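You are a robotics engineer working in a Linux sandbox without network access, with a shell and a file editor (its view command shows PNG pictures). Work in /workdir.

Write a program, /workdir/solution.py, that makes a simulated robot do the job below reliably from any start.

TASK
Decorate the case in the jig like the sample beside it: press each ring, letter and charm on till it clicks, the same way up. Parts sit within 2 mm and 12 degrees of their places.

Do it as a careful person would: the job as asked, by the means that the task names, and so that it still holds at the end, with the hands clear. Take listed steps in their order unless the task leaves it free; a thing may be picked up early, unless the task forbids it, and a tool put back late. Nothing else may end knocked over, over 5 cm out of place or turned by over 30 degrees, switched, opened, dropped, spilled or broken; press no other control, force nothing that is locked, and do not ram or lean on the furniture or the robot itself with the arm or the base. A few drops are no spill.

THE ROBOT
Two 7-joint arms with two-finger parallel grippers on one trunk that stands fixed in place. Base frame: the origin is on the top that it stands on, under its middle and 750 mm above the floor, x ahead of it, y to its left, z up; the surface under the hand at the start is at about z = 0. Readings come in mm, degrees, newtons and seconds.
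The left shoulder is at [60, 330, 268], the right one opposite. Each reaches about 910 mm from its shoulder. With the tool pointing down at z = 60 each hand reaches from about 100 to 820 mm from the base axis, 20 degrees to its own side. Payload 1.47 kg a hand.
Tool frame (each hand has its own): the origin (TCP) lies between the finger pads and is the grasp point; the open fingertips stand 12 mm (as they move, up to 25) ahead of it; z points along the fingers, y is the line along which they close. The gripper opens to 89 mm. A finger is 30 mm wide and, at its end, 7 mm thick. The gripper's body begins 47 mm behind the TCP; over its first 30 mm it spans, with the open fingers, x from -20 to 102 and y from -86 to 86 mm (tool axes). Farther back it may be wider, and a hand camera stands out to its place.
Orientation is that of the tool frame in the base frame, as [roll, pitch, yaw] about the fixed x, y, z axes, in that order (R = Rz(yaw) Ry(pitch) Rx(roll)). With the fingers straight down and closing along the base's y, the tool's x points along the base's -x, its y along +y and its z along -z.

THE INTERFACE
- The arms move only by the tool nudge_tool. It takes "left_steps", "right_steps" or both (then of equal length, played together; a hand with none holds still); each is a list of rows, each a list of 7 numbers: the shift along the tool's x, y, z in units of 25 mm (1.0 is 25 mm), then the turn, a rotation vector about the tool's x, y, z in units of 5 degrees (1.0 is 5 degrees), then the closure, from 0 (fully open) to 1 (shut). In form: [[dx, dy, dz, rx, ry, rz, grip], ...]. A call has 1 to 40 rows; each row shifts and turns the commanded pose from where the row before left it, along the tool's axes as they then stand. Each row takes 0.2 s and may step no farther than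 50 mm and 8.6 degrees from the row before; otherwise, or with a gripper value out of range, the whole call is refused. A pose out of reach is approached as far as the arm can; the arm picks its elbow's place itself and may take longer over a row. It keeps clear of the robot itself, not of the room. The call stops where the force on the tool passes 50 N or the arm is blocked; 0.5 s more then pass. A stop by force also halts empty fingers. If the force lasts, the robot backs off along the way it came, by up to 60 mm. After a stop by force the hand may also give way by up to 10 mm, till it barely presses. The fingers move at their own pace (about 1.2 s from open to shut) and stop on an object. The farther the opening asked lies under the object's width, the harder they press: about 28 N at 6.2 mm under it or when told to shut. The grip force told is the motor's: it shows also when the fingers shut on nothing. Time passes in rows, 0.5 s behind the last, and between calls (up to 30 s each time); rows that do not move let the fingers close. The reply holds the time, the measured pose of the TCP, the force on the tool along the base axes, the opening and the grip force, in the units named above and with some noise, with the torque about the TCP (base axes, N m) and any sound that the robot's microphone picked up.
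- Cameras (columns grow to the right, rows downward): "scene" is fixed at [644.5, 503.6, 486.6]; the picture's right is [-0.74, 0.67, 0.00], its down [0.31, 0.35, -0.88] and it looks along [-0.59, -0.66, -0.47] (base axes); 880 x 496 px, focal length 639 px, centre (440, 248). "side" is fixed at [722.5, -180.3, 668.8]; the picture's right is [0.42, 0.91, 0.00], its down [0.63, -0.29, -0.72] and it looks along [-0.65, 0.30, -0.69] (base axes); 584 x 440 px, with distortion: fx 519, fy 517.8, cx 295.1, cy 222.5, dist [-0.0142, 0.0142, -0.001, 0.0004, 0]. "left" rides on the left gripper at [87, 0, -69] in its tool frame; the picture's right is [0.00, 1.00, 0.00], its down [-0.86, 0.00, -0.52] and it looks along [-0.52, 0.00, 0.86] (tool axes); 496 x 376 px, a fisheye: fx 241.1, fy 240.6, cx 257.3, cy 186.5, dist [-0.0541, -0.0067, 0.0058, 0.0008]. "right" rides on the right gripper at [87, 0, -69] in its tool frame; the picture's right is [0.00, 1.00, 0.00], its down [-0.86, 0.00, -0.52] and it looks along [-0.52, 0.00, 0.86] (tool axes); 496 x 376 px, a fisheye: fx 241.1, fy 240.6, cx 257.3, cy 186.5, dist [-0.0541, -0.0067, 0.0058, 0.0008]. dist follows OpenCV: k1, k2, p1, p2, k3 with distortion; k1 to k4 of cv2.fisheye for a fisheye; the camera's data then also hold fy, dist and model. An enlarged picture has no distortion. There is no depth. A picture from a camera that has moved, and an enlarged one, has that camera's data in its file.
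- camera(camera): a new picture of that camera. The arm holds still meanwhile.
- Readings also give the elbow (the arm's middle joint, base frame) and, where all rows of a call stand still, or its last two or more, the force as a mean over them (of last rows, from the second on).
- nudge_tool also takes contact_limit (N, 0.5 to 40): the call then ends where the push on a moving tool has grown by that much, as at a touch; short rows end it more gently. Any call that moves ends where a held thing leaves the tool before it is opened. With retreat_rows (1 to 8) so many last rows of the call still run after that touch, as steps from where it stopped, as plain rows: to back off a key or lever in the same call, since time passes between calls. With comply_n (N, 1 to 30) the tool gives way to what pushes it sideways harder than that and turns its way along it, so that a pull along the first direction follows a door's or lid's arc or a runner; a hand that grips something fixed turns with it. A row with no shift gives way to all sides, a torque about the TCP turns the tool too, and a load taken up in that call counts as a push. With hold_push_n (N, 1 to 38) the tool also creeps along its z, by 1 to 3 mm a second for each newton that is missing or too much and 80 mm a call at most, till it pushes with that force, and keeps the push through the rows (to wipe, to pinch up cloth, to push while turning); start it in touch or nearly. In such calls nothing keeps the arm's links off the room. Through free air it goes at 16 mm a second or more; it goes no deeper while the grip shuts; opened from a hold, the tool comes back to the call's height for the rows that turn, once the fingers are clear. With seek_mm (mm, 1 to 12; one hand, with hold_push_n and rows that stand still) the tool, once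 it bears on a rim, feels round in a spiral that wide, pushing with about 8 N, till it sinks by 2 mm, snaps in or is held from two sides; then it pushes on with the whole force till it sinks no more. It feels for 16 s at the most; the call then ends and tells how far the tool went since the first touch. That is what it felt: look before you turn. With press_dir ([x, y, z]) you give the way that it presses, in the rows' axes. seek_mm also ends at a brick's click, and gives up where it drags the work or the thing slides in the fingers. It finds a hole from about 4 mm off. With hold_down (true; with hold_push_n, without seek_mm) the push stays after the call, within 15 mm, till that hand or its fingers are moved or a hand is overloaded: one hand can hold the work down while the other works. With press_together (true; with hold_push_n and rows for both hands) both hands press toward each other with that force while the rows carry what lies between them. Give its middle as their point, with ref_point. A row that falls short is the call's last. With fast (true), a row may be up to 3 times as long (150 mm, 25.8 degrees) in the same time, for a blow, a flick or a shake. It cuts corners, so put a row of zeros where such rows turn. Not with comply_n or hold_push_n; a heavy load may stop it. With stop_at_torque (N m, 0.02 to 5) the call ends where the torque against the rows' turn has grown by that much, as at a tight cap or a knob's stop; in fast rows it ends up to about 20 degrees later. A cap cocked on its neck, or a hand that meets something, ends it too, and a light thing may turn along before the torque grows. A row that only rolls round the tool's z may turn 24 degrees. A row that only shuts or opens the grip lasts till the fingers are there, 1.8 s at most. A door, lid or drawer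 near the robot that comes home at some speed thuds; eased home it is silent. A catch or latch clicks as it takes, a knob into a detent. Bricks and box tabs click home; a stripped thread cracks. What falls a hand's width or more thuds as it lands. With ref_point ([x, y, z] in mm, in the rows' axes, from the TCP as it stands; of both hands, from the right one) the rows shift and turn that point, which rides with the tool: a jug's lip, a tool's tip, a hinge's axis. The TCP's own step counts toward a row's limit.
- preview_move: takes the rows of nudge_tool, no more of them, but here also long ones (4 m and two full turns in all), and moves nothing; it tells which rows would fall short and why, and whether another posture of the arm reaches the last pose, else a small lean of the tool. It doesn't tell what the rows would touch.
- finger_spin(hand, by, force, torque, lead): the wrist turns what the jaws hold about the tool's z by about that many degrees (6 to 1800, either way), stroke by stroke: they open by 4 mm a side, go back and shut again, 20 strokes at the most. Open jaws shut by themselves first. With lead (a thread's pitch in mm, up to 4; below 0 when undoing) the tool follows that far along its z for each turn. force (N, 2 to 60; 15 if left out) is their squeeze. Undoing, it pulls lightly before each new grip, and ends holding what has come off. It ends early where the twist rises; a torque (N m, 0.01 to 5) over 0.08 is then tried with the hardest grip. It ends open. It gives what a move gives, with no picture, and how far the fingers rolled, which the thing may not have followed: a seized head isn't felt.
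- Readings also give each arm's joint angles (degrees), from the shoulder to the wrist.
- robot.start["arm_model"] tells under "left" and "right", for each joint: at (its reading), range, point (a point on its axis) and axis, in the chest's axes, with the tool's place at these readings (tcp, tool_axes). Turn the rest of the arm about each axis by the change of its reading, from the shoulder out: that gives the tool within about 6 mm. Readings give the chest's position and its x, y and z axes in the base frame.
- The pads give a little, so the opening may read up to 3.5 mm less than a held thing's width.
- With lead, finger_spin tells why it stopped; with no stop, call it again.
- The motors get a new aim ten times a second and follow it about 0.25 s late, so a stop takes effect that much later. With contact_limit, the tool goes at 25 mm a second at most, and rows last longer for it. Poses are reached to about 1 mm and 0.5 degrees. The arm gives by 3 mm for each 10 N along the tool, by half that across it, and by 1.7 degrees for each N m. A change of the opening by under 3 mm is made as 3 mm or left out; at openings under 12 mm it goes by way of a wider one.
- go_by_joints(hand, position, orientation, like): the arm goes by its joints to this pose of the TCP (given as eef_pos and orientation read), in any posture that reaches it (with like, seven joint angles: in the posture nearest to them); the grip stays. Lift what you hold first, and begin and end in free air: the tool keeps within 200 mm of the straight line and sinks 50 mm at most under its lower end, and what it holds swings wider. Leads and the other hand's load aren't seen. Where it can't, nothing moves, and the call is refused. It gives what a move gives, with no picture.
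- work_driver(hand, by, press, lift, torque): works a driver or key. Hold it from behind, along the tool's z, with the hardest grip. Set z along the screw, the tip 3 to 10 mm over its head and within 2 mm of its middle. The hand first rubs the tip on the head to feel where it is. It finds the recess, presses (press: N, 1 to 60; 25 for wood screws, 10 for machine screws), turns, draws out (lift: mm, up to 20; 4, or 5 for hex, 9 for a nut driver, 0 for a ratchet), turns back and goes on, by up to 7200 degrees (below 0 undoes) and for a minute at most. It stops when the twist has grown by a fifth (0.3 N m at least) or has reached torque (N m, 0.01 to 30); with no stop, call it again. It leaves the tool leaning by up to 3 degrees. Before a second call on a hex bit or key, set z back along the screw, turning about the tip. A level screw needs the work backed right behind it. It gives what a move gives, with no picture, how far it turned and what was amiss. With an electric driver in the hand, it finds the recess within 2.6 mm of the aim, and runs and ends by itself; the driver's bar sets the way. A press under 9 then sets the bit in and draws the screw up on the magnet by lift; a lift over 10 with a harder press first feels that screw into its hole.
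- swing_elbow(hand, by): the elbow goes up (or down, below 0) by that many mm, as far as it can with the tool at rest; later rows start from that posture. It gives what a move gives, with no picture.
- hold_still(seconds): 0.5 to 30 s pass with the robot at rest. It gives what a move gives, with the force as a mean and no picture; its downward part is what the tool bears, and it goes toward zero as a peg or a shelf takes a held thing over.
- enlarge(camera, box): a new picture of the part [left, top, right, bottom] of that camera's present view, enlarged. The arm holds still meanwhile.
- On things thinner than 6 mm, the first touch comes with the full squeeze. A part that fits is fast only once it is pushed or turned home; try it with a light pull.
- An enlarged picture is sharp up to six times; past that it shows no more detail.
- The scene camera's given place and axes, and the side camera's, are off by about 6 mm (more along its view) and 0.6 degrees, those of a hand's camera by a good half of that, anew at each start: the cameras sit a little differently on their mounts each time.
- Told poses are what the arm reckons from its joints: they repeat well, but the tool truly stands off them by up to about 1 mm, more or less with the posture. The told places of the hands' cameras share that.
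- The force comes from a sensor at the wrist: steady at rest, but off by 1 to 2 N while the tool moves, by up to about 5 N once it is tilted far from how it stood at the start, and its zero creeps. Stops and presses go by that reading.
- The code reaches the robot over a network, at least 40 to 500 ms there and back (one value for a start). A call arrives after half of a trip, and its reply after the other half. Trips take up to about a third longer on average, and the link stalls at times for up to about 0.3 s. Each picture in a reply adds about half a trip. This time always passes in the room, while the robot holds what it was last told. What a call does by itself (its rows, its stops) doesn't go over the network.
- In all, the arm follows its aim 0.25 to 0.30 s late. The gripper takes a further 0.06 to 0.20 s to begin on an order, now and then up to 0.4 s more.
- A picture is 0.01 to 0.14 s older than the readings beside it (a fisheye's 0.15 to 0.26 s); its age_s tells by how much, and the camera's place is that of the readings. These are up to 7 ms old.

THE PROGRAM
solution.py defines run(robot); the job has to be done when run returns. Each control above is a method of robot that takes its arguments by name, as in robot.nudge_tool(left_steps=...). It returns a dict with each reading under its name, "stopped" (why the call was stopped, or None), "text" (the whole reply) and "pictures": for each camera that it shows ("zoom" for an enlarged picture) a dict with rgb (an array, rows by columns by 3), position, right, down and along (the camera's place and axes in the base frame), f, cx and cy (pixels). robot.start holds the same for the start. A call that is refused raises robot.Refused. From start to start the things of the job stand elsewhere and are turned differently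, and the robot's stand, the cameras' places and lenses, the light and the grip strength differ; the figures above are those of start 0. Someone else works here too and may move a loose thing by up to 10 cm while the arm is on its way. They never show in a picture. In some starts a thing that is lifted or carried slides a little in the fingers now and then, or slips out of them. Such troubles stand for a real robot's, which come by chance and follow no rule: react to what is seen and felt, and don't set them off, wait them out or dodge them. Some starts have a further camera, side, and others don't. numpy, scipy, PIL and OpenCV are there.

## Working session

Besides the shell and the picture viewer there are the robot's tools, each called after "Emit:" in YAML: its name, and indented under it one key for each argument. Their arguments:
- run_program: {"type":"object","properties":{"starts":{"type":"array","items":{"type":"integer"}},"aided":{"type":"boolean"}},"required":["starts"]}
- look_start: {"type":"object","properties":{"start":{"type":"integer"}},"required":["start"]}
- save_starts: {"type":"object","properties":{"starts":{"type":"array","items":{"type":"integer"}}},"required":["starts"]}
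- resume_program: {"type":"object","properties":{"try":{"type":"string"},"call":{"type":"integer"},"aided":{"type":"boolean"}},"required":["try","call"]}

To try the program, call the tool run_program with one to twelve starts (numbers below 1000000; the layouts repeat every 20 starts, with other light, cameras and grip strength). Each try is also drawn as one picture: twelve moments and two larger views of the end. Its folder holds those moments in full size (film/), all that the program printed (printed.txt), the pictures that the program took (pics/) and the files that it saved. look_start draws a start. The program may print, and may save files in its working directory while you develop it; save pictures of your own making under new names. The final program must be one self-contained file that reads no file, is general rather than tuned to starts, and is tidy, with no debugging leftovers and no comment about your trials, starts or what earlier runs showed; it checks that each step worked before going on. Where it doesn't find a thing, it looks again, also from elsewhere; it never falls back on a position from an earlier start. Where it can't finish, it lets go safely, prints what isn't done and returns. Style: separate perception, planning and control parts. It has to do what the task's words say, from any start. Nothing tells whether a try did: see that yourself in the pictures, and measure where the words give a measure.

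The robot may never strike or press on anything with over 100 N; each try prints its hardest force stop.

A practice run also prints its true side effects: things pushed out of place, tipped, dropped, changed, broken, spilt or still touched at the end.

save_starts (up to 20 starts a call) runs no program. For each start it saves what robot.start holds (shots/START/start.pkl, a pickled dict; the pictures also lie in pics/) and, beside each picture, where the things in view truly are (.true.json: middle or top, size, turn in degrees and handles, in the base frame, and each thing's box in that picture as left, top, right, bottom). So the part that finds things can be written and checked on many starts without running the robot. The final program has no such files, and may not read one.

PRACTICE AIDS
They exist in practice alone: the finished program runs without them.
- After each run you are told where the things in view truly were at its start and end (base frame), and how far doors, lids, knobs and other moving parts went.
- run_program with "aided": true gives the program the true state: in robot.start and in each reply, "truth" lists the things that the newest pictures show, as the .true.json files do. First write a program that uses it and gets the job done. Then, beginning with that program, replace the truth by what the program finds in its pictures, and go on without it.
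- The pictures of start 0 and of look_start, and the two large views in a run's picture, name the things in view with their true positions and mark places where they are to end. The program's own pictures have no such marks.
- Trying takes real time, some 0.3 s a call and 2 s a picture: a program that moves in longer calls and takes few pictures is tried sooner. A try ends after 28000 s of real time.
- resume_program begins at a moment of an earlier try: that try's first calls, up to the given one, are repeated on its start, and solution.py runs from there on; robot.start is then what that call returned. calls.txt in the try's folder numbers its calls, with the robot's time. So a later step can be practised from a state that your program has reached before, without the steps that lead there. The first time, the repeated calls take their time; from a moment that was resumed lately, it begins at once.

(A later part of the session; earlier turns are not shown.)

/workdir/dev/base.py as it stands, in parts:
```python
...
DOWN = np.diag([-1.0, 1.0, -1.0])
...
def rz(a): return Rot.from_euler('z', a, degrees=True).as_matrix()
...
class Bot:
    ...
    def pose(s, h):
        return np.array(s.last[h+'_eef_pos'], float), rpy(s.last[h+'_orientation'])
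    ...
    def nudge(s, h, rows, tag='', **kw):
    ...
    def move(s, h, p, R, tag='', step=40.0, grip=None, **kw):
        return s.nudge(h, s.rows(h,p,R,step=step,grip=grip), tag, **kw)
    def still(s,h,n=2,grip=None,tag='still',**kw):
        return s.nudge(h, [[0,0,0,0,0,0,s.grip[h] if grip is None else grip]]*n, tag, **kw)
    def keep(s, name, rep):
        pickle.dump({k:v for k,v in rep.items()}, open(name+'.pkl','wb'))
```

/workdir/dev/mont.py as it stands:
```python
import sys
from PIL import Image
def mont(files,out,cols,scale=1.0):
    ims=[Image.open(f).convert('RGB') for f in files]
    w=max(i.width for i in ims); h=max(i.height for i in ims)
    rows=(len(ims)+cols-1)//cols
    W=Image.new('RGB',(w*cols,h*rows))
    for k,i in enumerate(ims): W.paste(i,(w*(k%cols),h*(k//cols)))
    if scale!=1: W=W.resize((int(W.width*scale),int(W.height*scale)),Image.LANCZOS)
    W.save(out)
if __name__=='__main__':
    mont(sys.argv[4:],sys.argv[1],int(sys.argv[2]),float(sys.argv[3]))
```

```bash
cd /workdir; cut -c1-260 runs/005_start0/printed.txt | head -42; P=runs/005_start0/pics; ls $P | grep zoom.png | tr '\n' ' '; python3 dev/mont.py pics/m1.png 4 0.8 $(ls $P/*zoom.png | head -12)
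```

```text
park     t 1.6 [299.3, 330.5, 299.2] err [-0.7  0.5 -0.8] [-179.9, 0.0, 179.9] F [0.4, 0.3, 0.1] M [-0.04, 0.06, -0.01] w 89.0 0.1 
over     t 4.8 [270.3, -69.2, 99.5] err [-0.7 -0.2 -0.5] [179.9, 0.4, 90.0] F [-0.2, 0.1, 0.3] M [-0.02, -0.03, 0.0] w 27.2 0.0 
down     t 5.7 [271.1, -68.5, 66.6] err [0.1 0.5 0.6] [179.9, 0.3, 90.2] F [0.4, 0.5, 0.8] M [-0.05, 0.05, 0.0] w 27.2 0.0 
   truth [('blue l', [271.0, -69.0, 30.0], -90.0, 0)]
down     t 7.0 [270.9, -68.5, 52.8] err [-0.1  0.5 -0.2] [179.9, 0.3, 90.2] F [0.0, -0.1, 0.1] M [0.03, 0.01, 0.0] w 26.9 0.1 
shut     t 8.5 [270.9, -68.5, 52.9] err [-0.1  0.5 -0.1] [179.9, 0.3, 90.2] F [0.0, 0.0, 0.0] M [0.01, -0.01, -0.01] w 14.7 28.0 
still    t 9.5 [270.9, -68.5, 52.9] err [-0.1  0.5 -0.1] [179.9, 0.3, 90.2] F [0.0, 0.0, 0.0] M [0.0, 0.0, 0.0] w 14.7 27.5 
   truth [('blue l', [271.0, -69.0, 30.0], -90.0, 0)]
lift     t 10.9 [270.7, -68.5, 54.4] err [-0.3  0.5 -0.1] [179.9, 0.3, 90.2] F [-0.3, 0.0, 0.0] M [0.0, -0.04, -0.01] w 14.7 27.7 
lift     t 12.1 [270.8, -68.7, 56.1] err [-0.2  0.3  0.1] [179.9, 0.3, 90.2] F [-0.3, 0.3, -0.1] M [-0.04, -0.04, -0.01] w 14.7 27.9 
lift     t 13.3 [270.6, -68.8, 57.5] err [-0.4  0.2 -0. ] [179.9, 0.3, 90.2] F [-0.5, 0.3, -0.1] M [-0.05, -0.07, 0.0] w 14.7 27.9 
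lift     t 14.5 [270.7, -68.8, 80.6] err [-0.3  0.2  0.6] [179.9, 0.2, 90.2] F [-0.1, 0.2, 0.1] M [-0.03, -0.01, 0.0] w 14.7 28.1 
   truth [('blue l', [271.0, -69.0, 57.0], -90.0, 0)]
carry    t 15.9 [316.9, -14.4, 80.1] err [-0.1  0.6  0.1] [179.9, 0.3, 90.2] F [-0.2, -0.1, -0.1] M [0.01, -0.03, -0.01] w 14.7 27.7 
down     t 16.9 [316.6, -14.7, 63.0] err [-0.4  0.3 -0. ] [179.9, 0.3, 90.2] F [-0.1, 0.2, -0.1] M [-0.03, -0.01, 0.0] w 14.7 28.7 
   truth [('blue l', [317.0, -15.0, 40.0], -90.0, 0)]
press    t 18.3 [316.6, -14.7, 62.2] err [-0.4  0.3  0.2] [179.9, 0.3, 90.2] F [0.1, 0.0, 0.0] M [0.0, 0.02, 0.01] w 14.7 27.6 
press    t 19.5 [316.9, -14.7, 61.1] err [-0.1  0.3  0.1] [179.9, 0.3, 90.2] F [-0.3, 0.3, 0.0] M [-0.04, -0.04, 0.0] w 14.7 27.8 
press    t 20.7 [316.7, -14.8, 60.1] err [-0.3  0.2  0.1] [179.9, 0.3, 90.2] F [-0.2, 0.6, 0.2] M [-0.09, -0.03, 0.0] w 14.7 27.5 
press    t 21.9 [316.6, -14.5, 59.0] err [-0.4  0.5 -0. ] [179.9, 0.3, 90.2] F [-0.3, 0.5, 0.2] M [-0.08, -0.05, 0.0] w 14.7 28.3 
press    t 23.1 [316.8, -14.2, 58.7] err [-0.2  0.8  0.7] [179.8, 0.2, 90.2] F [0.0, 0.5, 1.7] M [-0.04, -0.01, -0.01] w 14.7 28.0 
press    t 24.4 [316.8, -14.2, 58.7] err [-0.2  0.8  1.7] [179.8, 0.3, 90.2] F [-0.1, 0.2, 2.7] M [-0.05, 0.0, 0.0] w 14.7 27.8 
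press    t 25.6 [316.9, -14.0, 58.6] err [-0.1  1.   2.6] [179.8, 0.3, 90.2] F [-0.8, -0.4, 4.7] M [-0.06, 0.0, 0.0] w 14.7 27.9 
press    t 26.8 [317.2, -14.1, 58.5] err [0.2 0.9 3.5] [179.7, 0.2, 90.2] F [-0.4, 0.0, 6.1] M [-0.06, -0.01, 0.0] w 14.7 27.9 
press    t 28.0 [317.3, -14.0, 58.4] err [0.3 1.  4.4] [179.7, 0.2, 90.2] F [-0.8, -0.7, 8.3] M [-0.08, 0.02, 0.0] w 14.7 28.2 
press    t 29.2 [317.4, -13.9, 58.4] err [0.4 1.1 5.4] [179.7, 0.2, 90.2] F [-1.7, -1.7, 10.8] M [-0.11, 0.02, -0.01] w 14.7 27.7 
press    t 30.5 [317.5, -13.8, 58.3] err [0.5 1.2 6.3] [179.8, 0.2, 90.2] F [-2.7, -2.7, 13.5] M [-0.16, 0.05, -0.01] w 14.7 27.8 
press    t 31.7 [317.5, -13.8, 58.2] err [0.5 1.2 7.2] [179.8, 0.2, 90.2] F [-3.4, -3.7, 15.7] M [-0.16, 0.09, -0.01] w 14.7 28.4 
press    t 33.0 [317.1, -13.9, 57.5] err [0.1 1.1 7.5] [179.8, 0.3, 90.2] F [-4.1, -4.6, 16.7] M [-0.15, 0.09, -0.01] w 14.7 27.8 ['heard: snap']
press    t 34.2 [317.1, -13.9, 57.5] err [0.1 1.1 8.5] [179.8, 0.2, 90.2] F [-4.4, -4.9, 18.5] M [-0.16, 0.08, 0.0] w 14.7 27.9 
press    t 35.4 [317.1, -13.9, 57.4] err [0.1 1.1 9.4] [179.8, 0.3, 90.2] F [-5.0, -5.9, 20.8] M [-0.16, 0.12, -0.01] w 14.7 28.4 
press    t 36.6 [317.1, -13.9, 57.4] err [ 0.1  1.1 10.4] [179.8, 0.3, 90.2] F [-5.7, -6.8, 23.3] M [-0.19, 0.14, -0.01] w 14.7 27.9 
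relax    t 37.8 [317.0, -14.0, 57.6] err [0.  1.  3.1] [179.8, 0.2, 90.2] F [-0.9, -0.9, 7.1] M [-0.02, -0.01, -0.01] w 14.7 27.8 
   truth [('blue l', [318.0, -15.0, 34.0], -90.0, 0)]
open     t 40.2 [316.7, -14.4, 57.7] err [-0.3  0.6  3.2] [179.9, 0.3, 90.2] F [-0.5, -0.1, -0.1] M [0.02, -0.06, 0.0] w 17.9 0.0 
up       t 41.4 [316.9, -14.4, 80.8] err [-0.1  0.6  0.8] [179.8, 0.2, 90.2] F [-0.2, 0.3, -0.5] M [-0.04, -0.03, -0.01] w 17.9 0.0 
   truth [('blue l', [317.0, -15.0, 34.0], -90.0, 0)]
over     t 42.8 [270.5, -117.4, 99.3] err [-0.5 -0.4 -0.7] [179.8, 0.1, 90.2] F [-0.4, 0.2, -0.4] M [-0.04, -0.04, 0.0] w 26.9 0.1 
down     t 43.6 [271.1, -116.9, 66.6] err [0.1 0.1 0.6] [179.9, 0.3, 90.2] F [0.4, 0.1, 0.1] M [0.0, 0.06, 0.0] w 26.9 0.0 
   truth [('red le', [271.0, -117.0, 30.0], -90.0, 0)]
down     t 45.0 [271.0, -116.9, 53.9] err [0.  0.1 0.9] [179.9, 0.2, 90.2] F [-0.2, 0.2, -0.3] M [-0.03, -0.03, 0.0] w 26.9 0.0 
shut     t 46.4 [271.0, -116.9, 53.7] err [0.  0.1 0.7] [179.8, 0.2, 90.2] F [-0.2, 0.2, -0.1] M [-0.02, -0.03, 0.01] w 14.7 27.9 
005_zoom.png 009_zoom.png 015_zoom.png 019_zoom.png 040_zoom.png 044_zoom.png 047_zoom.png 052_zoom.png 058_zoom.png 061_zoom.png 065_zoom.png 068_zoom.png 069_zoom.png 
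```

View /workdir/pics/m1.png

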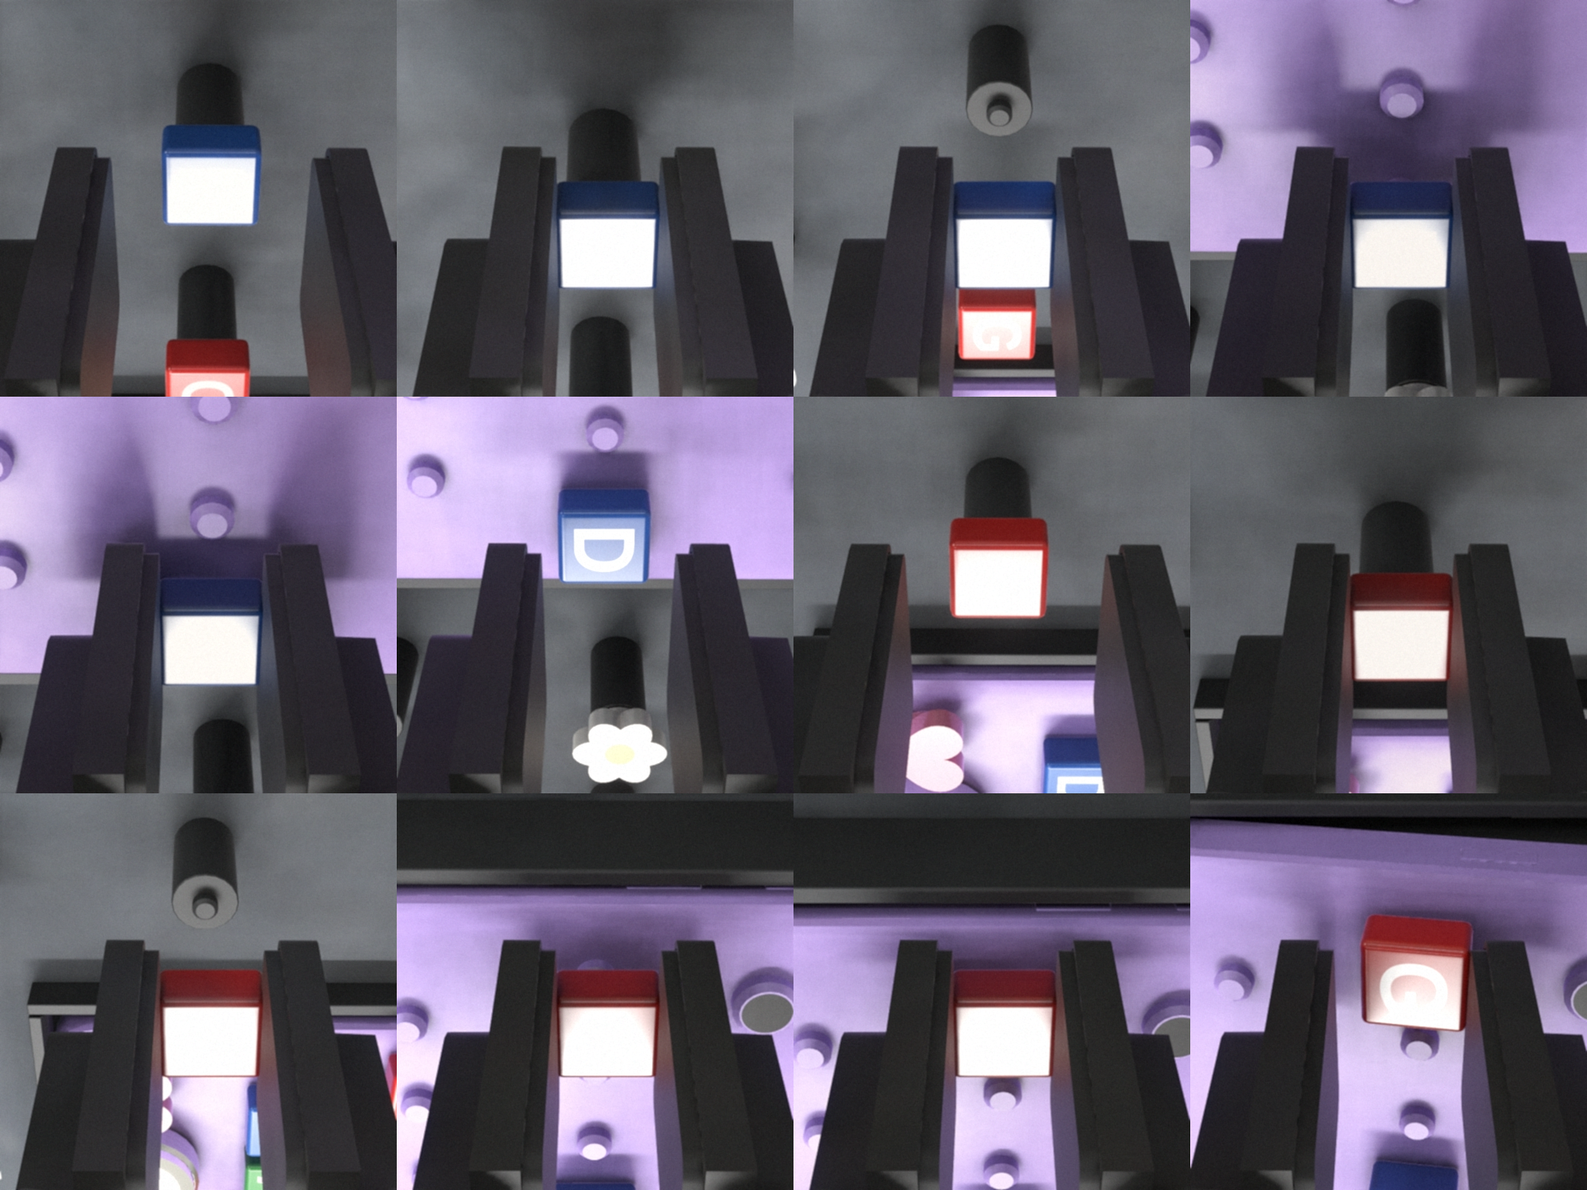

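```bash
cd /workdir; cat > dev/e4.py <<'EOF'

def run(robot):
    b = Bot(robot)
    b.move('left', [300, 330, 300], DOWN, 'park')
    h='right'
    RX = rz(-90) @ DOWN; RY = DOWN
    def zoom(name):
        rep=robot.enlarge(camera=h, box=[207,170,307,270]); b.keep(name,rep)
        print('   truth',[(t['name'][:6],t['centre'],t['yaw'],t['tilt']) for t in rep.get('truth',[]) if abs(t['centre'][0]-b.pose(h)[0][0])<12 and abs(t['centre'][1]-b.pose(h)[0][1])<12])
    def rel(d,tag,n=1,**kw):
        R=b.pose(h)[1]
        return b.nudge(h,[[*[float(v) for v in R.T@np.array(d)/25/n],0,0,0,b.grip[h]]]*n,tag,**kw)
    def fine(p,tag):
        for k in range(3):
            e=np.array(p)-b.pose(h)[0]
            if np.abs(e[:2]).max()<0.25: break
            rel(e,tag)
    def go(p,R,tag,**kw):
        b.cmd[h]=b.pose(h); b.move(h,p,R,tag,**kw)
    def pick(src,w,R,name,z=53):
        go([*src,85], R, name, grip=1-(w+10)/89)
        go([*src,z], R, 'down', step=10)
        fine([*src,z],'fine')
        b.still(h,1,grip=1.0,tag='shut')
        go([*src,80], R, 'lift', step=10)
        zoom(name+'_c')
    jobs=[('star',(222,-69),(383,-6),20,RX,dict(hold_push_n=30)),
          ('heart',(220,-117),(257,39),17,RX,dict(hold_push_n=30,comply_n=1)),
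          ('flower',(321,-69),(257,-15),17,RY,dict(hold_push_n=30,comply_n=3)),
          ('gem',(371,145),(351,-6),17,RX,None),
          ('holder',(271,145),(257,12),27,RX,None),
          ('ring',(371,-69),(364,34),18,RY,None)]
    for name,src,dst,w,R,kw in jobs:
        if name=='star': src=(221,-69)
        if name=='heart': src=(221,-117)
        pick(src,w,R,name,53 if name!='ring' else 52.5)
        go([*dst,80], R, 'carry')
        go([*dst,63], R, 'down', step=10)
        fine([*dst,63],'fine')
        zoom(name+'_d')
        rel([0,0,-8],'touch',n=8,contact_limit=4)
        if kw: b.still(h,10,tag='push',**kw)
        else: rel([0,0,-15],'push',n=10,contact_limit=26)
        for k in range(4):
            F=np.array(b.last[h+'_contact_force'])
            if np.linalg.norm(F)<2.5: break
            rel(F*[0.15,0.15,0.4],'unload')
        zoom(name+'_e')
        b.still(h,1,grip=1-(w+5)/89,tag='open')
        rel([0,0,3],'up')
        rel([0,0,20],'up',n=2)
        zoom(name+'_f')
    robot.enlarge(camera='scene', box=[280,300,440,420])
EOF
cat dev/base.py dev/e4.py > solution.py
```

```text
(no output)
```

Emit:
run_program:
  starts: [0]
  aided: true

```text
start 0: the program ran to its end; ended at 140 s after 129 calls; force stops 0; side effects: none; picture: runs/006_start0/film.png
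truly, at the start (base frame, mm): lens ring middle [321.0, 145.0, 29.0], turned -90.0 degrees; lens ring middle [271.0, 95.0, 29.0], turned -90.0 degrees; lens ring middle [371.0, -69.0, 29.0], turned -90.0 degrees; star charm middle [222.0, -69.0, 30.0], turned -90.0 degrees; gem charm middle [371.0, 145.0, 30.0], turned -90.0 degrees; red letter tile middle [271.0, -117.0, 30.0], turned -90.0 degrees; yellow letter tile middle [221.0, 145.0, 30.0], turned -90.0 degrees; yellow letter tile middle [321.0, -117.0, 30.0], turned -90.0 degrees; blue letter tile middle [371.0, 95.0, 30.0], turned -90.0 degrees; blue letter tile middle [271.0, -69.0, 30.0], turned -90.0 degrees; green letter tile middle [321.0, 95.0, 30.0], turned -90.0 degrees; orange letter tile middle [371.0, -117.0, 30.0], turned -90.0 degrees; heart charm middle [220.0, -117.0, 30.0], turned -90.0 degrees; finger ring holder middle [271.0, 145.0, 30.0], turned -90.0 degrees; flower charm middle [321.0, -69.0, 30.0], turned -90.0 degrees; sample case middle [321.0, -195.0, 15.0], turned -90.0 degrees
truly, at the end (base frame, mm): lens ring middle [321.0, 145.0, 29.0], turned -90.0 degrees; lens ring middle [271.0, 95.0, 29.0], turned -90.0 degrees; lens ring middle [364.0, 34.0, 34.0], turned -90.0 degrees; star charm middle [384.0, -6.0, 34.0], turned -90.0 degrees; gem charm middle [351.0, -6.0, 36.0], turned -89.0 degrees; red letter tile middle [271.0, -117.0, 30.0], turned -90.0 degrees; yellow letter tile middle [221.0, 145.0, 30.0], turned -90.0 degrees; yellow letter tile middle [321.0, -117.0, 30.0], turned -90.0 degrees; blue letter tile middle [371.0, 95.0, 30.0], turned -90.0 degrees; blue letter tile middle [271.0, -69.0, 30.0], turned -90.0 degrees; green letter tile middle [321.0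, 95.0, 30.0], turned -90.0 degrees; orange letter tile middle [371.0, -117.0, 30.0], turned -90.0 degrees; heart charm middle [257.0, 39.0, 34.0], turned -90.0 degrees; finger ring holder middle [257.0, 12.0, 35.0], turned -90.0 degrees; flower charm middle [257.0, -15.0, 34.0], turned -90.0 degrees; studded case middle [321.0, 12.0, 27.0], turned -90.0 degrees
, 0.1, -0.3] M [-0.02, -0.02, -0.01] w 31.7 0.0 
   truth [('finger', [257.0, 12.0, 35.0], -90.0, 0)]
ring     t 123.0 [371.5, -68.9, 85.5] err [0.5 0.1 0.5] [180.0, 0.0, -179.9] F [-0.2, 0.5, 0.0] M [-0.07, -0.03, -0.01] w 27.5 0.0 
down     t 124.5 [371.2, -69.0, 52.4] err [ 0.2  0.  -0.1] [-179.9, 0.0, 179.9] F [0.1, 0.1, 0.0] M [0.0, 0.02, 0.0] w 27.5 0.0 
shut     t 125.9 [371.2, -68.9, 52.6] err [0.2 0.1 0.1] [-179.9, 0.0, 179.9] F [0.1, 0.1, 0.2] M [0.0, 0.03, 0.01] w 17.6 28.0 
lift     t 127.1 [370.8, -68.5, 80.0] err [-0.2  0.5  0. ] [180.0, 0.0, 179.9] F [0.3, 0.5, 0.0] M [-0.06, 0.05, 0.0] w 17.6 27.6 
   truth [('lens r', [371.0, -69.0, 57.0], -90.0, 0)]
carry    t 128.5 [363.5, 34.1, 80.2] err [-0.5  0.1  0.2] [180.0, 0.2, -179.8] F [0.1, 0.2, 0.0] M [-0.02, 0.02, 0.0] w 17.6 27.6 
down     t 129.5 [363.9, 33.3, 62.6] err [-0.1 -0.7 -0.4] [-179.9, 0.1, 179.8] F [0.2, 0.4, 0.1] M [-0.05, 0.05, 0.0] w 17.6 27.9 
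fine     t 130.3 [364.4, 33.9, 62.6] err [ 0.3 -0.8 -0.8] [-179.9, 0.1, 179.8] F [-0.1, 0.6, 0.1] M [-0.08, 0.0, 0.01] w 17.6 28.2 
fine     t 131.1 [363.7, 34.6, 63.6] err [ 0.  -0.2 -0.2] [-179.9, 0.1, 179.8] F [0.2, 0.4, 0.0] M [-0.06, 0.02, 0.0] w 17.6 28.2 
fine     t 131.9 [364.5, 33.7, 62.3] err [ 0.5 -0.5 -0.9] [-179.9, 0.1, 179.8] F [0.2, 0.3, -0.2] M [-0.03, 0.03, 0.01] w 17.6 28.0 
   truth [('lens r', [364.0, 34.0, 39.0], -90.0, 0)]
touch    t 134.0 [364.3, 33.9, 58.2] err [ 0.3 -0.3  0. ] [180.0, 0.1, 179.8] F [-0.3, 0.3, 1.9] M [-0.04, -0.04, 0.0] w 17.6 27.6 ["stopped in row 7 (right hand): the force on the tool changed by as much as was asked; the commanded pose now lies on the row's line, as far along as the tool got"]
push     t 136.7 [364.5, 34.1, 57.2] err [ 0.5 -0.1  0. ] [-179.9, 0.1, 179.8] F [-0.1, -0.3, 2.1] M [-0.07, 0.08, 0.0] w 17.6 27.5 ['heard: snap', "stopped in row 10 (right hand): the force on the tool changed by as much as was asked; the commanded pose now lies on the row's line, as far along as the tool got"]
   truth [('lens r', [364.0, 34.0, 34.0], -90.0, 0)]
open     t 137.9 [364.0, 33.3, 57.0] err [ 0.  -0.9 -0.2] [-179.9, 0.1, 179.8] F [0.1, 0.5, 0.0] M [-0.07, 0.03, 0.0] w 23.0 0.0 
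up       t 138.7 [364.0, 33.3, 59.1] err [ 0.  -0.9 -1.1] [-179.9, 0.1, 179.8] F [-0.2, 0.6, 0.1] M [-0.08, -0.02, -0.01] w 23.0 0.1 
up       t 139.7 [363.7, 34.2, 79.9] err [-0.3  0.  -0.3] [180.0, 0.1, 179.8] F [0.3, 0.6, -0.3] M [-0.07, 0.05, -0.02] w 23.0 0.0 
   truth [('lens r', [364.0, 34.0, 34.0], -90.0, 0)]
```

```bash
cd /workdir; R=$(ls -d runs/*start0 | tail -1); sed -E 's/err \[[^]]*\] //; s/ M \[[^]]*\]//; s/stopped in row ([0-9]+).*tool got/STOP\1/' $R/printed.txt | cut -c1-200; P=$R/pics; python3 dev/mont.py pics/m1.png 6 0.6 $(ls $P/*zoom.png | head -24)
```

```text
park     t 2.4 [300.0, 329.7, 300.4] [180.0, 0.0, 179.9] F [0.0, 0.0, -0.2] w 89.0 0.1 
star     t 5.6 [220.2, -68.9, 84.4] [179.9, 0.4, 90.0] F [0.2, 0.3, 0.4] w 30.1 0.2 
down     t 7.0 [221.6, -68.9, 52.7] [180.0, -0.4, 90.1] F [0.0, 0.1, -0.1] w 30.1 0.1 
fine     t 7.8 [221.5, -68.9, 52.8] [180.0, -0.4, 90.1] F [0.1, 0.2, -0.1] w 30.1 0.0 
fine     t 8.7 [220.4, -69.1, 53.2] [180.0, -0.4, 90.1] F [0.4, -0.1, 0.0] w 30.1 0.1 
fine     t 9.5 [220.9, -68.8, 53.4] [180.0, -0.4, 90.1] F [0.3, 0.2, 0.3] w 30.1 0.1 
shut     t 10.9 [220.9, -68.9, 53.4] [180.0, -0.4, 90.1] F [0.2, 0.2, 0.3] w 19.5 27.9 
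lift     t 12.1 [220.6, -69.8, 79.7] [-179.7, -0.1, 90.0] F [-0.1, 0.6, 0.0] w 19.5 28.3 
   truth [('star c', [221.0, -69.0, 56.0], -90.0, 0)]
carry    t 14.7 [383.1, -4.5, 80.8] [179.9, 0.2, 90.1] F [-0.4, 0.5, 0.2] w 19.5 28.0 
down     t 16.5 [384.0, -6.5, 63.5] [179.9, 0.2, 90.1] F [-0.2, 0.3, -0.1] w 19.5 28.8 
fine     t 17.3 [382.9, -5.8, 62.3] [179.9, 0.2, 90.1] F [0.2, 0.0, -0.1] w 19.5 28.1 
   truth [('star c', [384.0, -6.0, 39.0], -90.0, 1)]
touch    t 19.5 [382.8, -5.5, 58.9] [179.9, 0.2, 90.0] F [-0.1, 0.5, 0.8] w 19.5 27.8 ["STOP7"]
push     t 22.1 [384.1, -4.4, 55.2] [179.7, 0.1, 90.1] F [-8.8, -8.8, 31.5] w 19.5 28.5 ['heard: snap']
unload   t 22.9 [383.0, -5.5, 55.5] [179.6, -0.1, 90.0] F [1.2, 1.6, 3.1] w 19.5 28.1 
unload   t 23.8 [383.0, -5.5, 55.6] [179.6, -0.1, 90.0] F [1.8, 2.1, 1.5] w 19.5 28.1 
unload   t 24.6 [383.0, -5.5, 55.6] [179.6, -0.1, 90.0] F [1.7, 2.2, 1.5] w 19.5 28.1 
unload   t 25.4 [383.0, -5.4, 55.6] [179.7, 0.0, 90.0] F [1.7, 2.0, 0.1] w 19.5 28.1 
   truth [('star c', [384.0, -6.0, 34.0], -90.0, 1)]
open     t 27.1 [382.5, -6.2, 55.3] [179.7, 0.0, 90.0] F [-0.2, 0.4, -0.2] w 25.3 0.1 
up       t 27.9 [382.1, -6.6, 59.1] [179.7, -0.1, 90.0] F [-0.1, 0.1, 0.0] w 25.3 0.0 
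up       t 28.9 [381.8, -6.5, 78.3] [179.7, 0.0, 90.1] F [0.1, 0.1, 0.1] w 25.3 0.0 
   truth [('star c', [384.0, -7.0, 34.0], -90.0, 0)]
heart    t 30.9 [220.6, -116.7, 85.2] [-179.9, -0.2, 90.1] F [-0.2, 0.3, -0.4] w 25.3 0.2 
down     t 32.3 [220.7, -117.1, 53.2] [-180.0, 0.4, 89.5] F [0.0, 0.5, -0.2] w 25.3 0.0 
fine     t 33.1 [221.2, -116.3, 53.2] [179.9, 0.3, 89.5] F [0.1, 0.4, -0.3] w 25.3 0.1 
fine     t 33.9 [221.4, -117.8, 53.3] [179.9, 0.3, 89.5] F [-0.1, 0.7, -0.2] w 25.3 0.2 
fine     t 34.8 [221.0, -116.3, 52.0] [-180.0, 0.3, 89.5] F [0.4, 0.7, -0.6] w 25.3 0.2 
shut     t 36.2 [221.1, -116.4, 52.7] [179.9, 0.3, 89.5] F [0.1, 0.4, -0.2] w 16.6 28.1 
lift     t 37.4 [221.1, -117.6, 80.1] [-179.8, -0.1, 90.1] F [-0.2, 0.3, -0.6] w 16.6 27.8 
   truth [('heart ', [221.0, -118.0, 57.0], -89.0, 1)]
carry    t 39.2 [256.7, 39.7, 80.2] [-179.9, -0.1, 90.1] F [0.1, 0.2, 0.0] w 16.6 27.4 
down     t 40.2 [257.3, 38.4, 63.2] [180.0, -0.1, 90.1] F [-0.1, 0.5, 0.0] w 16.6 28.0 
fine     t 41.0 [256.8, 40.1, 63.2] [179.9, -0.2, 90.1] F [-0.2, 0.6, -0.1] w 16.6 27.7 
fine     t 41.9 [256.8, 38.0, 62.9] [180.0, -0.1, 90.1] F [-0.3, 0.5, -0.1] w 16.6 28.2 
fine     t 42.7 [257.7, 39.1, 62.9] [179.9, -0.2, 90.1] F [-0.4, 0.2, -0.2] w 16.6 28.0 
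   truth [('heart ', [258.0, 39.0, 40.0], -89.0, 1)]
touch    t 44.7 [257.0, 39.3, 58.9] [179.9, -0.2, 90.1] F [-0.3, 0.4, 0.5] w 16.6 28.1 ["STOP6"]
push     t 47.4 [256.3, 40.0, 55.5] [179.7, -0.5, 90.1] F [-1.0, -0.2, 30.3] w 16.6 27.8 ['heard: snap']
unload   t 48.2 [255.3, 38.7, 56.0] [179.7, -0.5, 90.2] F [3.2, 8.5, 3.8] w 16.3 27.6 
unload   t 49.0 [255.3, 38.8, 56.0] [179.7, -0.3, 90.1] F [4.0, 6.7, 3.1] w 16.3 28.3 
unload   t 49.8 [255.4, 38.8, 56.1] [179.8, -0.3, 90.1] F [3.8, 6.9, -0.4] w 16.3 27.8 
unload   t 50.6 [255.4, 38.9, 56.0] [179.9, -0.1, 90.2] F [2.2, 4.8, 3.0] w 16.3 27.8 
   truth [('heart ', [256.0, 38.0, 34.0], -90.0, 1)]
open     t 52.4 [255.4, 39.0, 56.0] [180.0, -0.2, 90.2] F [0.0, 0.4, 0.1] w 21.8 0.0 
up       t 53.2 [254.0, 36.0, 56.3] [-179.4, 0.5, 90.2] F [0.1, -0.3, 0.0] w 21.8 0.1 
up       t 54.3 [253.8, 35.6, 76.7] [-179.4, 0.5, 90.2] F [-0.2, 0.5, -0.8] w 21.8 0.1 
   truth [('heart ', [256.0, 39.0, 34.0], -90.0, 0)]
flower   t 57.5 [320.1, -69.3, 85.5] [-179.9, 0.0, 179.5] F [0.0, 0.1, -0.2] w 26.2 0.0 
down     t 58.9 [321.2, -68.8, 53.6] [-179.8, 0.0, 179.9] F [0.1, 0.6, 0.2] w 26.2 0.1 
shut     t 60.1 [321.2, -68.8, 53.6] [-179.8, 0.0, -179.8] F [-0.2, 0.3, -0.3] w 16.6 28.4 
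lift     t 61.3 [320.6, -69.4, 79.8] [-179.8, 0.0, -179.8] F [-0.3, 0.7, -0.6] w 16.6 28.5 
   truth [('flower', [320.0, -69.0, 56.0], -90.0, 0)]
carry    t 62.7 [256.8, -14.3, 80.0] [179.7, 0.3, -179.9] F [0.0, 0.3, -0.1] w 16.6 27.3 
down     t 63.7 [257.6, -15.4, 62.9] [-180.0, 0.0, 179.6] F [-0.2, 0.0, -0.2] w 16.6 28.1 
fine     t 64.5 [256.7, -14.8, 63.1] [-180.0, 0.0, 179.6] F [-0.5, 0.0, -0.1] w 16.6 27.7 
fine     t 65.4 [256.7, -14.9, 63.1] [-180.0, 0.0, 179.6] F [-0.4, 0.0, -0.1] w 16.6 27.8 
fine     t 66.2 [258.4, -14.7, 63.1] [-180.0, 0.0, 179.6] F [-0.2, 0.1, 0.3] w 16.6 28.1 
   truth [('flower', [258.0, -14.0, 39.0], -91.0, 0)]
touch    t 68.1 [258.2, -14.8, 59.6] [-180.0, 0.0, 179.6] F [-0.3, 0.3, 0.4] w 16.6 28.0 ["STOP6"]
push     t 70.7 [258.0, -15.1, 57.7] [179.5, 0.4, 179.6] F [-1.1, -1.9, 29.3] w 16.6 27.9 ['heard: snap']
unload   t 71.5 [256.9, -16.0, 58.2] [179.5, 0.2, 179.6] F [4.3, 7.7, 1.1] w 16.6 28.1 
unload   t 72.4 [256.9, -16.0, 58.1] [179.6, 0.1, 179.6] F [2.9, 6.4, 2.1] w 16.6 27.8 
unload   t 73.2 [257.0, -15.9, 58.1] [179.7, 0.0, 179.6] F [1.3, 4.7, 3.7] w 16.6 27.9 
unload   t 74.0 [256.9, -15.8, 58.2] [179.8, 0.1, 179.5] F [4.1, 5.3, -1.0] w 16.6 27.9 
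   truth [('flower', [257.0, -16.0, 34.0], -91.0, 0)]
open     t 75.6 [256.9, -15.8, 58.1] [179.8, 0.1, 179.6] F [-0.2, 0.3, 0.0] w 21.8 0.1 
up       t 76.4 [255.0, -18.4, 59.8] [-179.7, -0.4, 179.5] F [-0.4, 0.8, 0.0] w 22.1 0.1 
up       t 77.5 [254.5, -19.0, 80.3] [-179.7, -0.4, 179.5] F [-0.2, 0.4, -0.1] w 21.8 0.1 
   truth [('flower', [257.0, -15.0, 34.0], -91.0, 0)]
gem      t 81.4 [371.9, 144.5, 84.7] [179.9, -0.1, 90.0] F [-0.1, 0.4, 0.2] w 26.9 0.1 
down     t 83.6 [369.7, 145.7, 53.2] [179.9, -0.1, 90.0] F [-0.1, 0.1, 0.0] w 26.9 0.0 
fine     t 84.4 [371.4, 145.3, 53.0] [179.9, 0.0, 90.0] F [-0.1, 0.3, 0.1] w 26.9 0.1 
fine     t 85.2 [371.5, 144.8, 53.2] [179.9, -0.1, 90.0] F [0.1, 0.3, 0.2] w 26.9 0.0 
fine     t 86.1 [370.8, 145.8, 53.1] [179.9, 0.0, 90.0] F [-0.1, 0.7, -0.1] w 26.9 0.0 
shut     t 87.5 [370.8, 145.8, 53.2] [179.9, -0.1, 90.0] F [-0.2, 0.5, 0.1] w 16.6 27.6 
lift     t 88.7 [370.7, 144.5, 79.5] [-179.8, 0.3, 90.0] F [-0.3, 0.7, 0.1] w 16.6 27.9 
   truth [('gem ch', [371.0, 144.0, 56.0], -90.0, 1)]
carry    t 90.3 [351.6, -6.7, 80.0] [-180.0, -0.1, 90.1] F [-0.3, 0.1, -0.1] w 16.6 27.7 
down     t 91.3 [350.8, -5.8, 63.1] [-179.9, 0.0, 90.1] F [-0.2, 0.6, -0.1] w 16.6 27.5 
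   truth [('gem ch', [351.0, -7.0, 40.0], -90.0, 0)]
touch    t 93.5 [351.3, -5.3, 59.3] [-180.0, 0.0, 90.1] F [-0.1, -0.1, 0.7] w 16.6 27.9 ["STOP7"]
push     t 95.9 [351.4, -4.7, 59.1] [-179.9, 0.0, 90.1] F [-0.7, -0.1, 2.3] w 16.6 28.0 ["STOP9"]
   truth [('gem ch', [352.0, -5.0, 36.0], -90.0, 0)]
open     t 97.1 [350.5, -5.4, 58.0] [-179.9, 0.0, 90.1] F [-0.2, 0.2, 0.1] w 22.4 0.0 
up       t 97.9 [351.0, -5.3, 61.5] [-180.0, 0.0, 90.1] F [0.0, 0.3, 0.0] w 22.4 0.0 
up       t 98.9 [350.8, -5.3, 81.9] [-180.0, 0.0, 90.1] F [0.0, 0.2, 0.2] w 22.4 0.0 
   truth [('gem ch', [351.0, -6.0, 36.0], -90.0, 0)]
holder   t 100.7 [272.2, 144.9, 84.2] [180.0, 0.2, 90.0] F [0.2, 0.3, 0.0] w 37.1 0.2 
down     t 102.1 [270.1, 144.8, 53.5] [180.0, 0.1, 90.1] F [0.4, 0.3, 0.2] w 37.1 0.0 
fine     t 102.9 [270.9, 145.5, 53.3] [180.0, 0.1, 90.1] F [0.0, 0.4, 0.3] w 37.1 0.2 
fine     t 103.8 [271.7, 144.8, 52.1] [180.0, 0.1, 90.1] F [0.3, 0.3, 0.4] w 37.1 0.0 
fine     t 104.6 [270.9, 145.6, 53.6] [180.0, 0.0, 90.1] F [0.1, 0.3, 0.0] w 37.1 0.0 
shut     t 105.8 [270.1, 144.7, 53.4] [180.0, 0.0, 90.1] F [0.1, 0.1, 0.4] w 26.9 27.9 
lift     t 107.0 [271.4, 144.7, 80.4] [180.0, 0.0, 90.1] F [0.2, 0.1, -0.3] w 26.9 27.6 
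   truth [('finger', [272.0, 145.0, 57.0], -90.0, 0)]
carry    t 108.6 [256.0, 11.4, 79.1] [179.9, -0.2, 89.6] F [0.0, 0.4, -0.5] w 26.9 28.1 
down     t 109.6 [258.0, 12.7, 63.3] [-180.0, -0.1, 90.1] F [-0.1, 0.6, -0.1] w 26.9 28.1 
fine     t 110.4 [256.2, 12.4, 63.3] [-180.0, -0.1, 90.1] F [0.0, 0.4, -0.2] w 26.9 28.0 
fine     t 111.3 [257.1, 11.7, 62.2] [-180.0, -0.1, 90.1] F [0.0, 0.6, 0.4] w 26.9 28.0 
fine     t 112.1 [257.2, 11.8, 63.3] [-180.0, -0.1, 90.1] F [-0.2, 0.2, 0.0] w 26.9 28.1 
   truth [('finger', [257.0, 12.0, 40.0], -90.0, 0)]
touch    t 114.3 [257.3, 12.4, 59.3] [-180.0, -0.1, 90.1] F [-0.1, 0.4, 0.8] w 26.9 27.6 ["STOP7"]
push     t 116.8 [257.1, 12.4, 57.6] [-179.9, 0.0, 90.1] F [0.1, 0.0, 2.0] w 26.9 28.3 ['heard: snap', "STOP10"]
   truth [('finger', [257.0, 12.0, 35.0], -90.0, 0)]
open     t 118.0 [257.8, 11.9, 57.5] [-179.9, 0.0, 90.1] F [0.0, 0.5, 0.1] w 31.7 0.2 
up       t 118.8 [257.0, 12.4, 60.2] [-179.9, -0.1, 90.1] F [0.0, 0.3, 0.1] w 31.7 0.1 
up       t 119.8 [257.3, 12.0, 80.4] [-179.9, 0.0, 90.1] F [-0.2, 0.1, -0.3] w 31.7 0.0 
   truth [('finger', [257.0, 12.0, 35.0], -90.0, 0)]
ring     t 123.0 [371.5, -68.9, 85.5] [180.0, 0.0, -179.9] F [-0.2, 0.5, 0.0] w 27.5 0.0 
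down     t 124.5 [371.2, -69.0, 52.4] [-179.9, 0.0, 179.9] F [0.1, 0.1, 0.0] w 27.5 0.0 
shut     t 125.9 [371.2, -68.9, 52.6] [-179.9, 0.0, 179.9] F [0.1, 0.1, 0.2] w 17.6 28.0 
lift     t 127.1 [370.8, -68.5, 80.0] [180.0, 0.0, 179.9] F [0.3, 0.5, 0.0] w 17.6 27.6 
   truth [('lens r', [371.0, -69.0, 57.0], -90.0, 0)]
carry    t 128.5 [363.5, 34.1, 80.2] [180.0, 0.2, -179.8] F [0.1, 0.2, 0.0] w 17.6 27.6 
down     t 129.5 [363.9, 33.3, 62.6] [-179.9, 0.1, 179.8] F [0.2, 0.4, 0.1] w 17.6 27.9 
fine     t 130.3 [364.4, 33.9, 62.6] [-179.9, 0.1, 179.8] F [-0.1, 0.6, 0.1] w 17.6 28.2 
fine     t 131.1 [363.7, 34.6, 63.6] [-179.9, 0.1, 179.8] F [0.2, 0.4, 0.0] w 17.6 28.2 
fine     t 131.9 [364.5, 33.7, 62.3] [-179.9, 0.1, 179.8] F [0.2, 0.3, -0.2] w 17.6 28.0 
   truth [('lens r', [364.0, 34.0, 39.0], -90.0, 0)]
touch    t 134.0 [364.3, 33.9, 58.2] [180.0, 0.1, 179.8] F [-0.3, 0.3, 1.9] w 17.6 27.6 ["STOP7"]
push     t 136.7 [364.5, 34.1, 57.2] [-179.9, 0.1, 179.8] F [-0.1, -0.3, 2.1] w 17.6 27.5 ['heard: snap', "STOP10"]
   truth [('lens r', [364.0, 34.0, 34.0], -90.0, 0)]
open     t 137.9 [364.0, 33.3, 57.0] [-179.9, 0.1, 179.8] F [0.1, 0.5, 0.0] w 23.0 0.0 
up       t 138.7 [364.0, 33.3, 59.1] [-179.9, 0.1, 179.8] F [-0.2, 0.6, 0.1] w 23.0 0.1 
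up       t 139.7 [363.7, 34.2, 79.9] [180.0, 0.1, 179.8] F [0.3, 0.6, -0.3] w 23.0 0.0 
   truth [('lens r', [364.0, 34.0, 34.0], -90.0, 0)]
```

View /workdir/pics/m1.png

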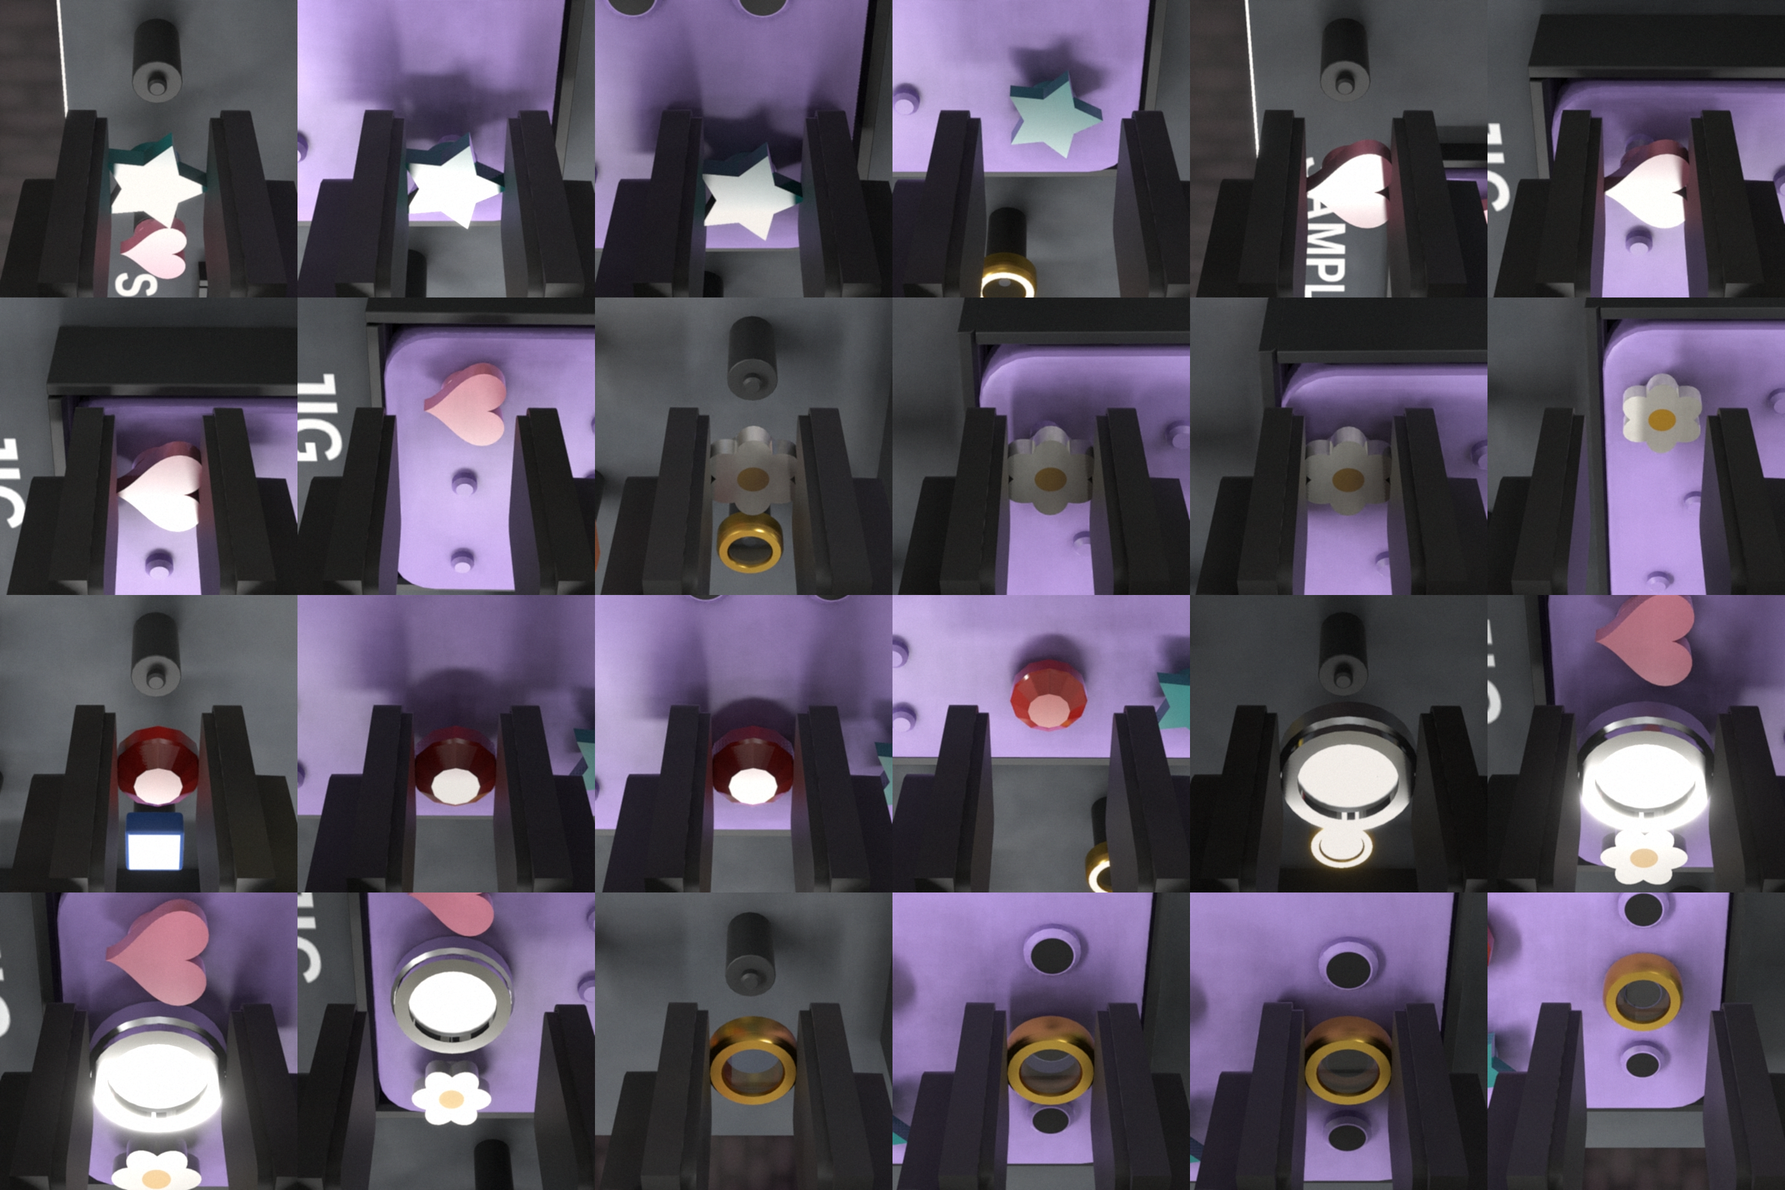

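```bash
cd /workdir; ls . dev runs
```

```text
.:
dev
pics
runs
shots
solution.py
start0

dev:
base.py
e1.py
e2.py
e3.py
e4.py
geo.py
mont.py

runs:
002_start2
003_start0
004_start0
005_start0
006_start0
```

```bash
cd /workdir; cat > dev/e5.py <<'EOF'

def run(robot):
    b = Bot(robot)
    show=b.show; b.show=lambda h,t: None
    b.move('left', [300, 330, 300], DOWN, 'park')
    h='right'
    RX = rz(-90) @ DOWN; RY = DOWN
    def rel(d,tag,n=1,**kw):
        R=b.pose(h)[1]
        return b.nudge(h,[[*[float(v) for v in R.T@np.array(d)/25/n],0,0,0,b.grip[h]]]*n,tag,**kw)
    def go(p,R,tag,**kw):
        b.cmd[h]=b.pose(h); b.move(h,p,R,tag,**kw)
    def pick(src,w,R,name,z=53):
        go([*src,85], R, name, grip=1-(w+10)/89)
        go([*src,z], R, 'down', step=10)
        b.still(h,1,grip=1.0,tag='shut')
        p=b.pose(h)[0]
        go([*src,80], R, 'lift', step=10)
        print(name,'grasp at',p)
        return p-[*src,26]
    for name,src,dst,w,R in [('gem',(371,145),(351,-6),17,RX),('ring',(371,-69),(364,34),18,RY)]:
        off=pick(src,w,R,name)
        off[1 if name=='ring' else 0]=0
        go([*dst,80], R, 'carry')
        for d in [(0,4),(0,3),(0,2.5),(0,2),(0,1.5),(0,1),(0,-2),(0,-3),(2,0),(3,0),(-2,0),(-3,0),(0,0)]:
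            tgt=np.array([dst[0]+d[0]+off[0],dst[1]+d[1]+off[1],off[2]+36])
            go(tgt,R,'over',step=10)
            p0=b.pose(h)[0]
            rel([tgt[0]-p0[0],tgt[1]-p0[1],-2.0],'slide',n=2,contact_limit=5)
            p1=b.pose(h)[0]
            r=rel([0,0,-8],'touch',n=8,contact_limit=5)
            p=b.pose(h)[0]
            print(name,d,'over',(p0-tgt)[:2].round(1),'slid',(p1-tgt)[:2].round(1),'end',(p-[*dst,30]-off).round(1),'F',r[h+'_contact_force'],'M',r[h+'_moment'],[l for l in r['text'].split('\n') if 'heard' in l])
            if d!=(0,0): rel([0,0,5],'up')
        b.show=show
        for f in (12,18,24,30,36,40):
            r=rel([0,0,-24],f'push{f}',n=16,contact_limit=f)
            if 'heard' in r['text']: break
        b.still(h,1,grip=1-(w+5)/89,tag='open')
        rel([0,0,20],'up',n=2)
        b.show=lambda h,t: None
EOF
cat dev/base.py dev/e5.py > solution.py
```

```text
(no output)
```

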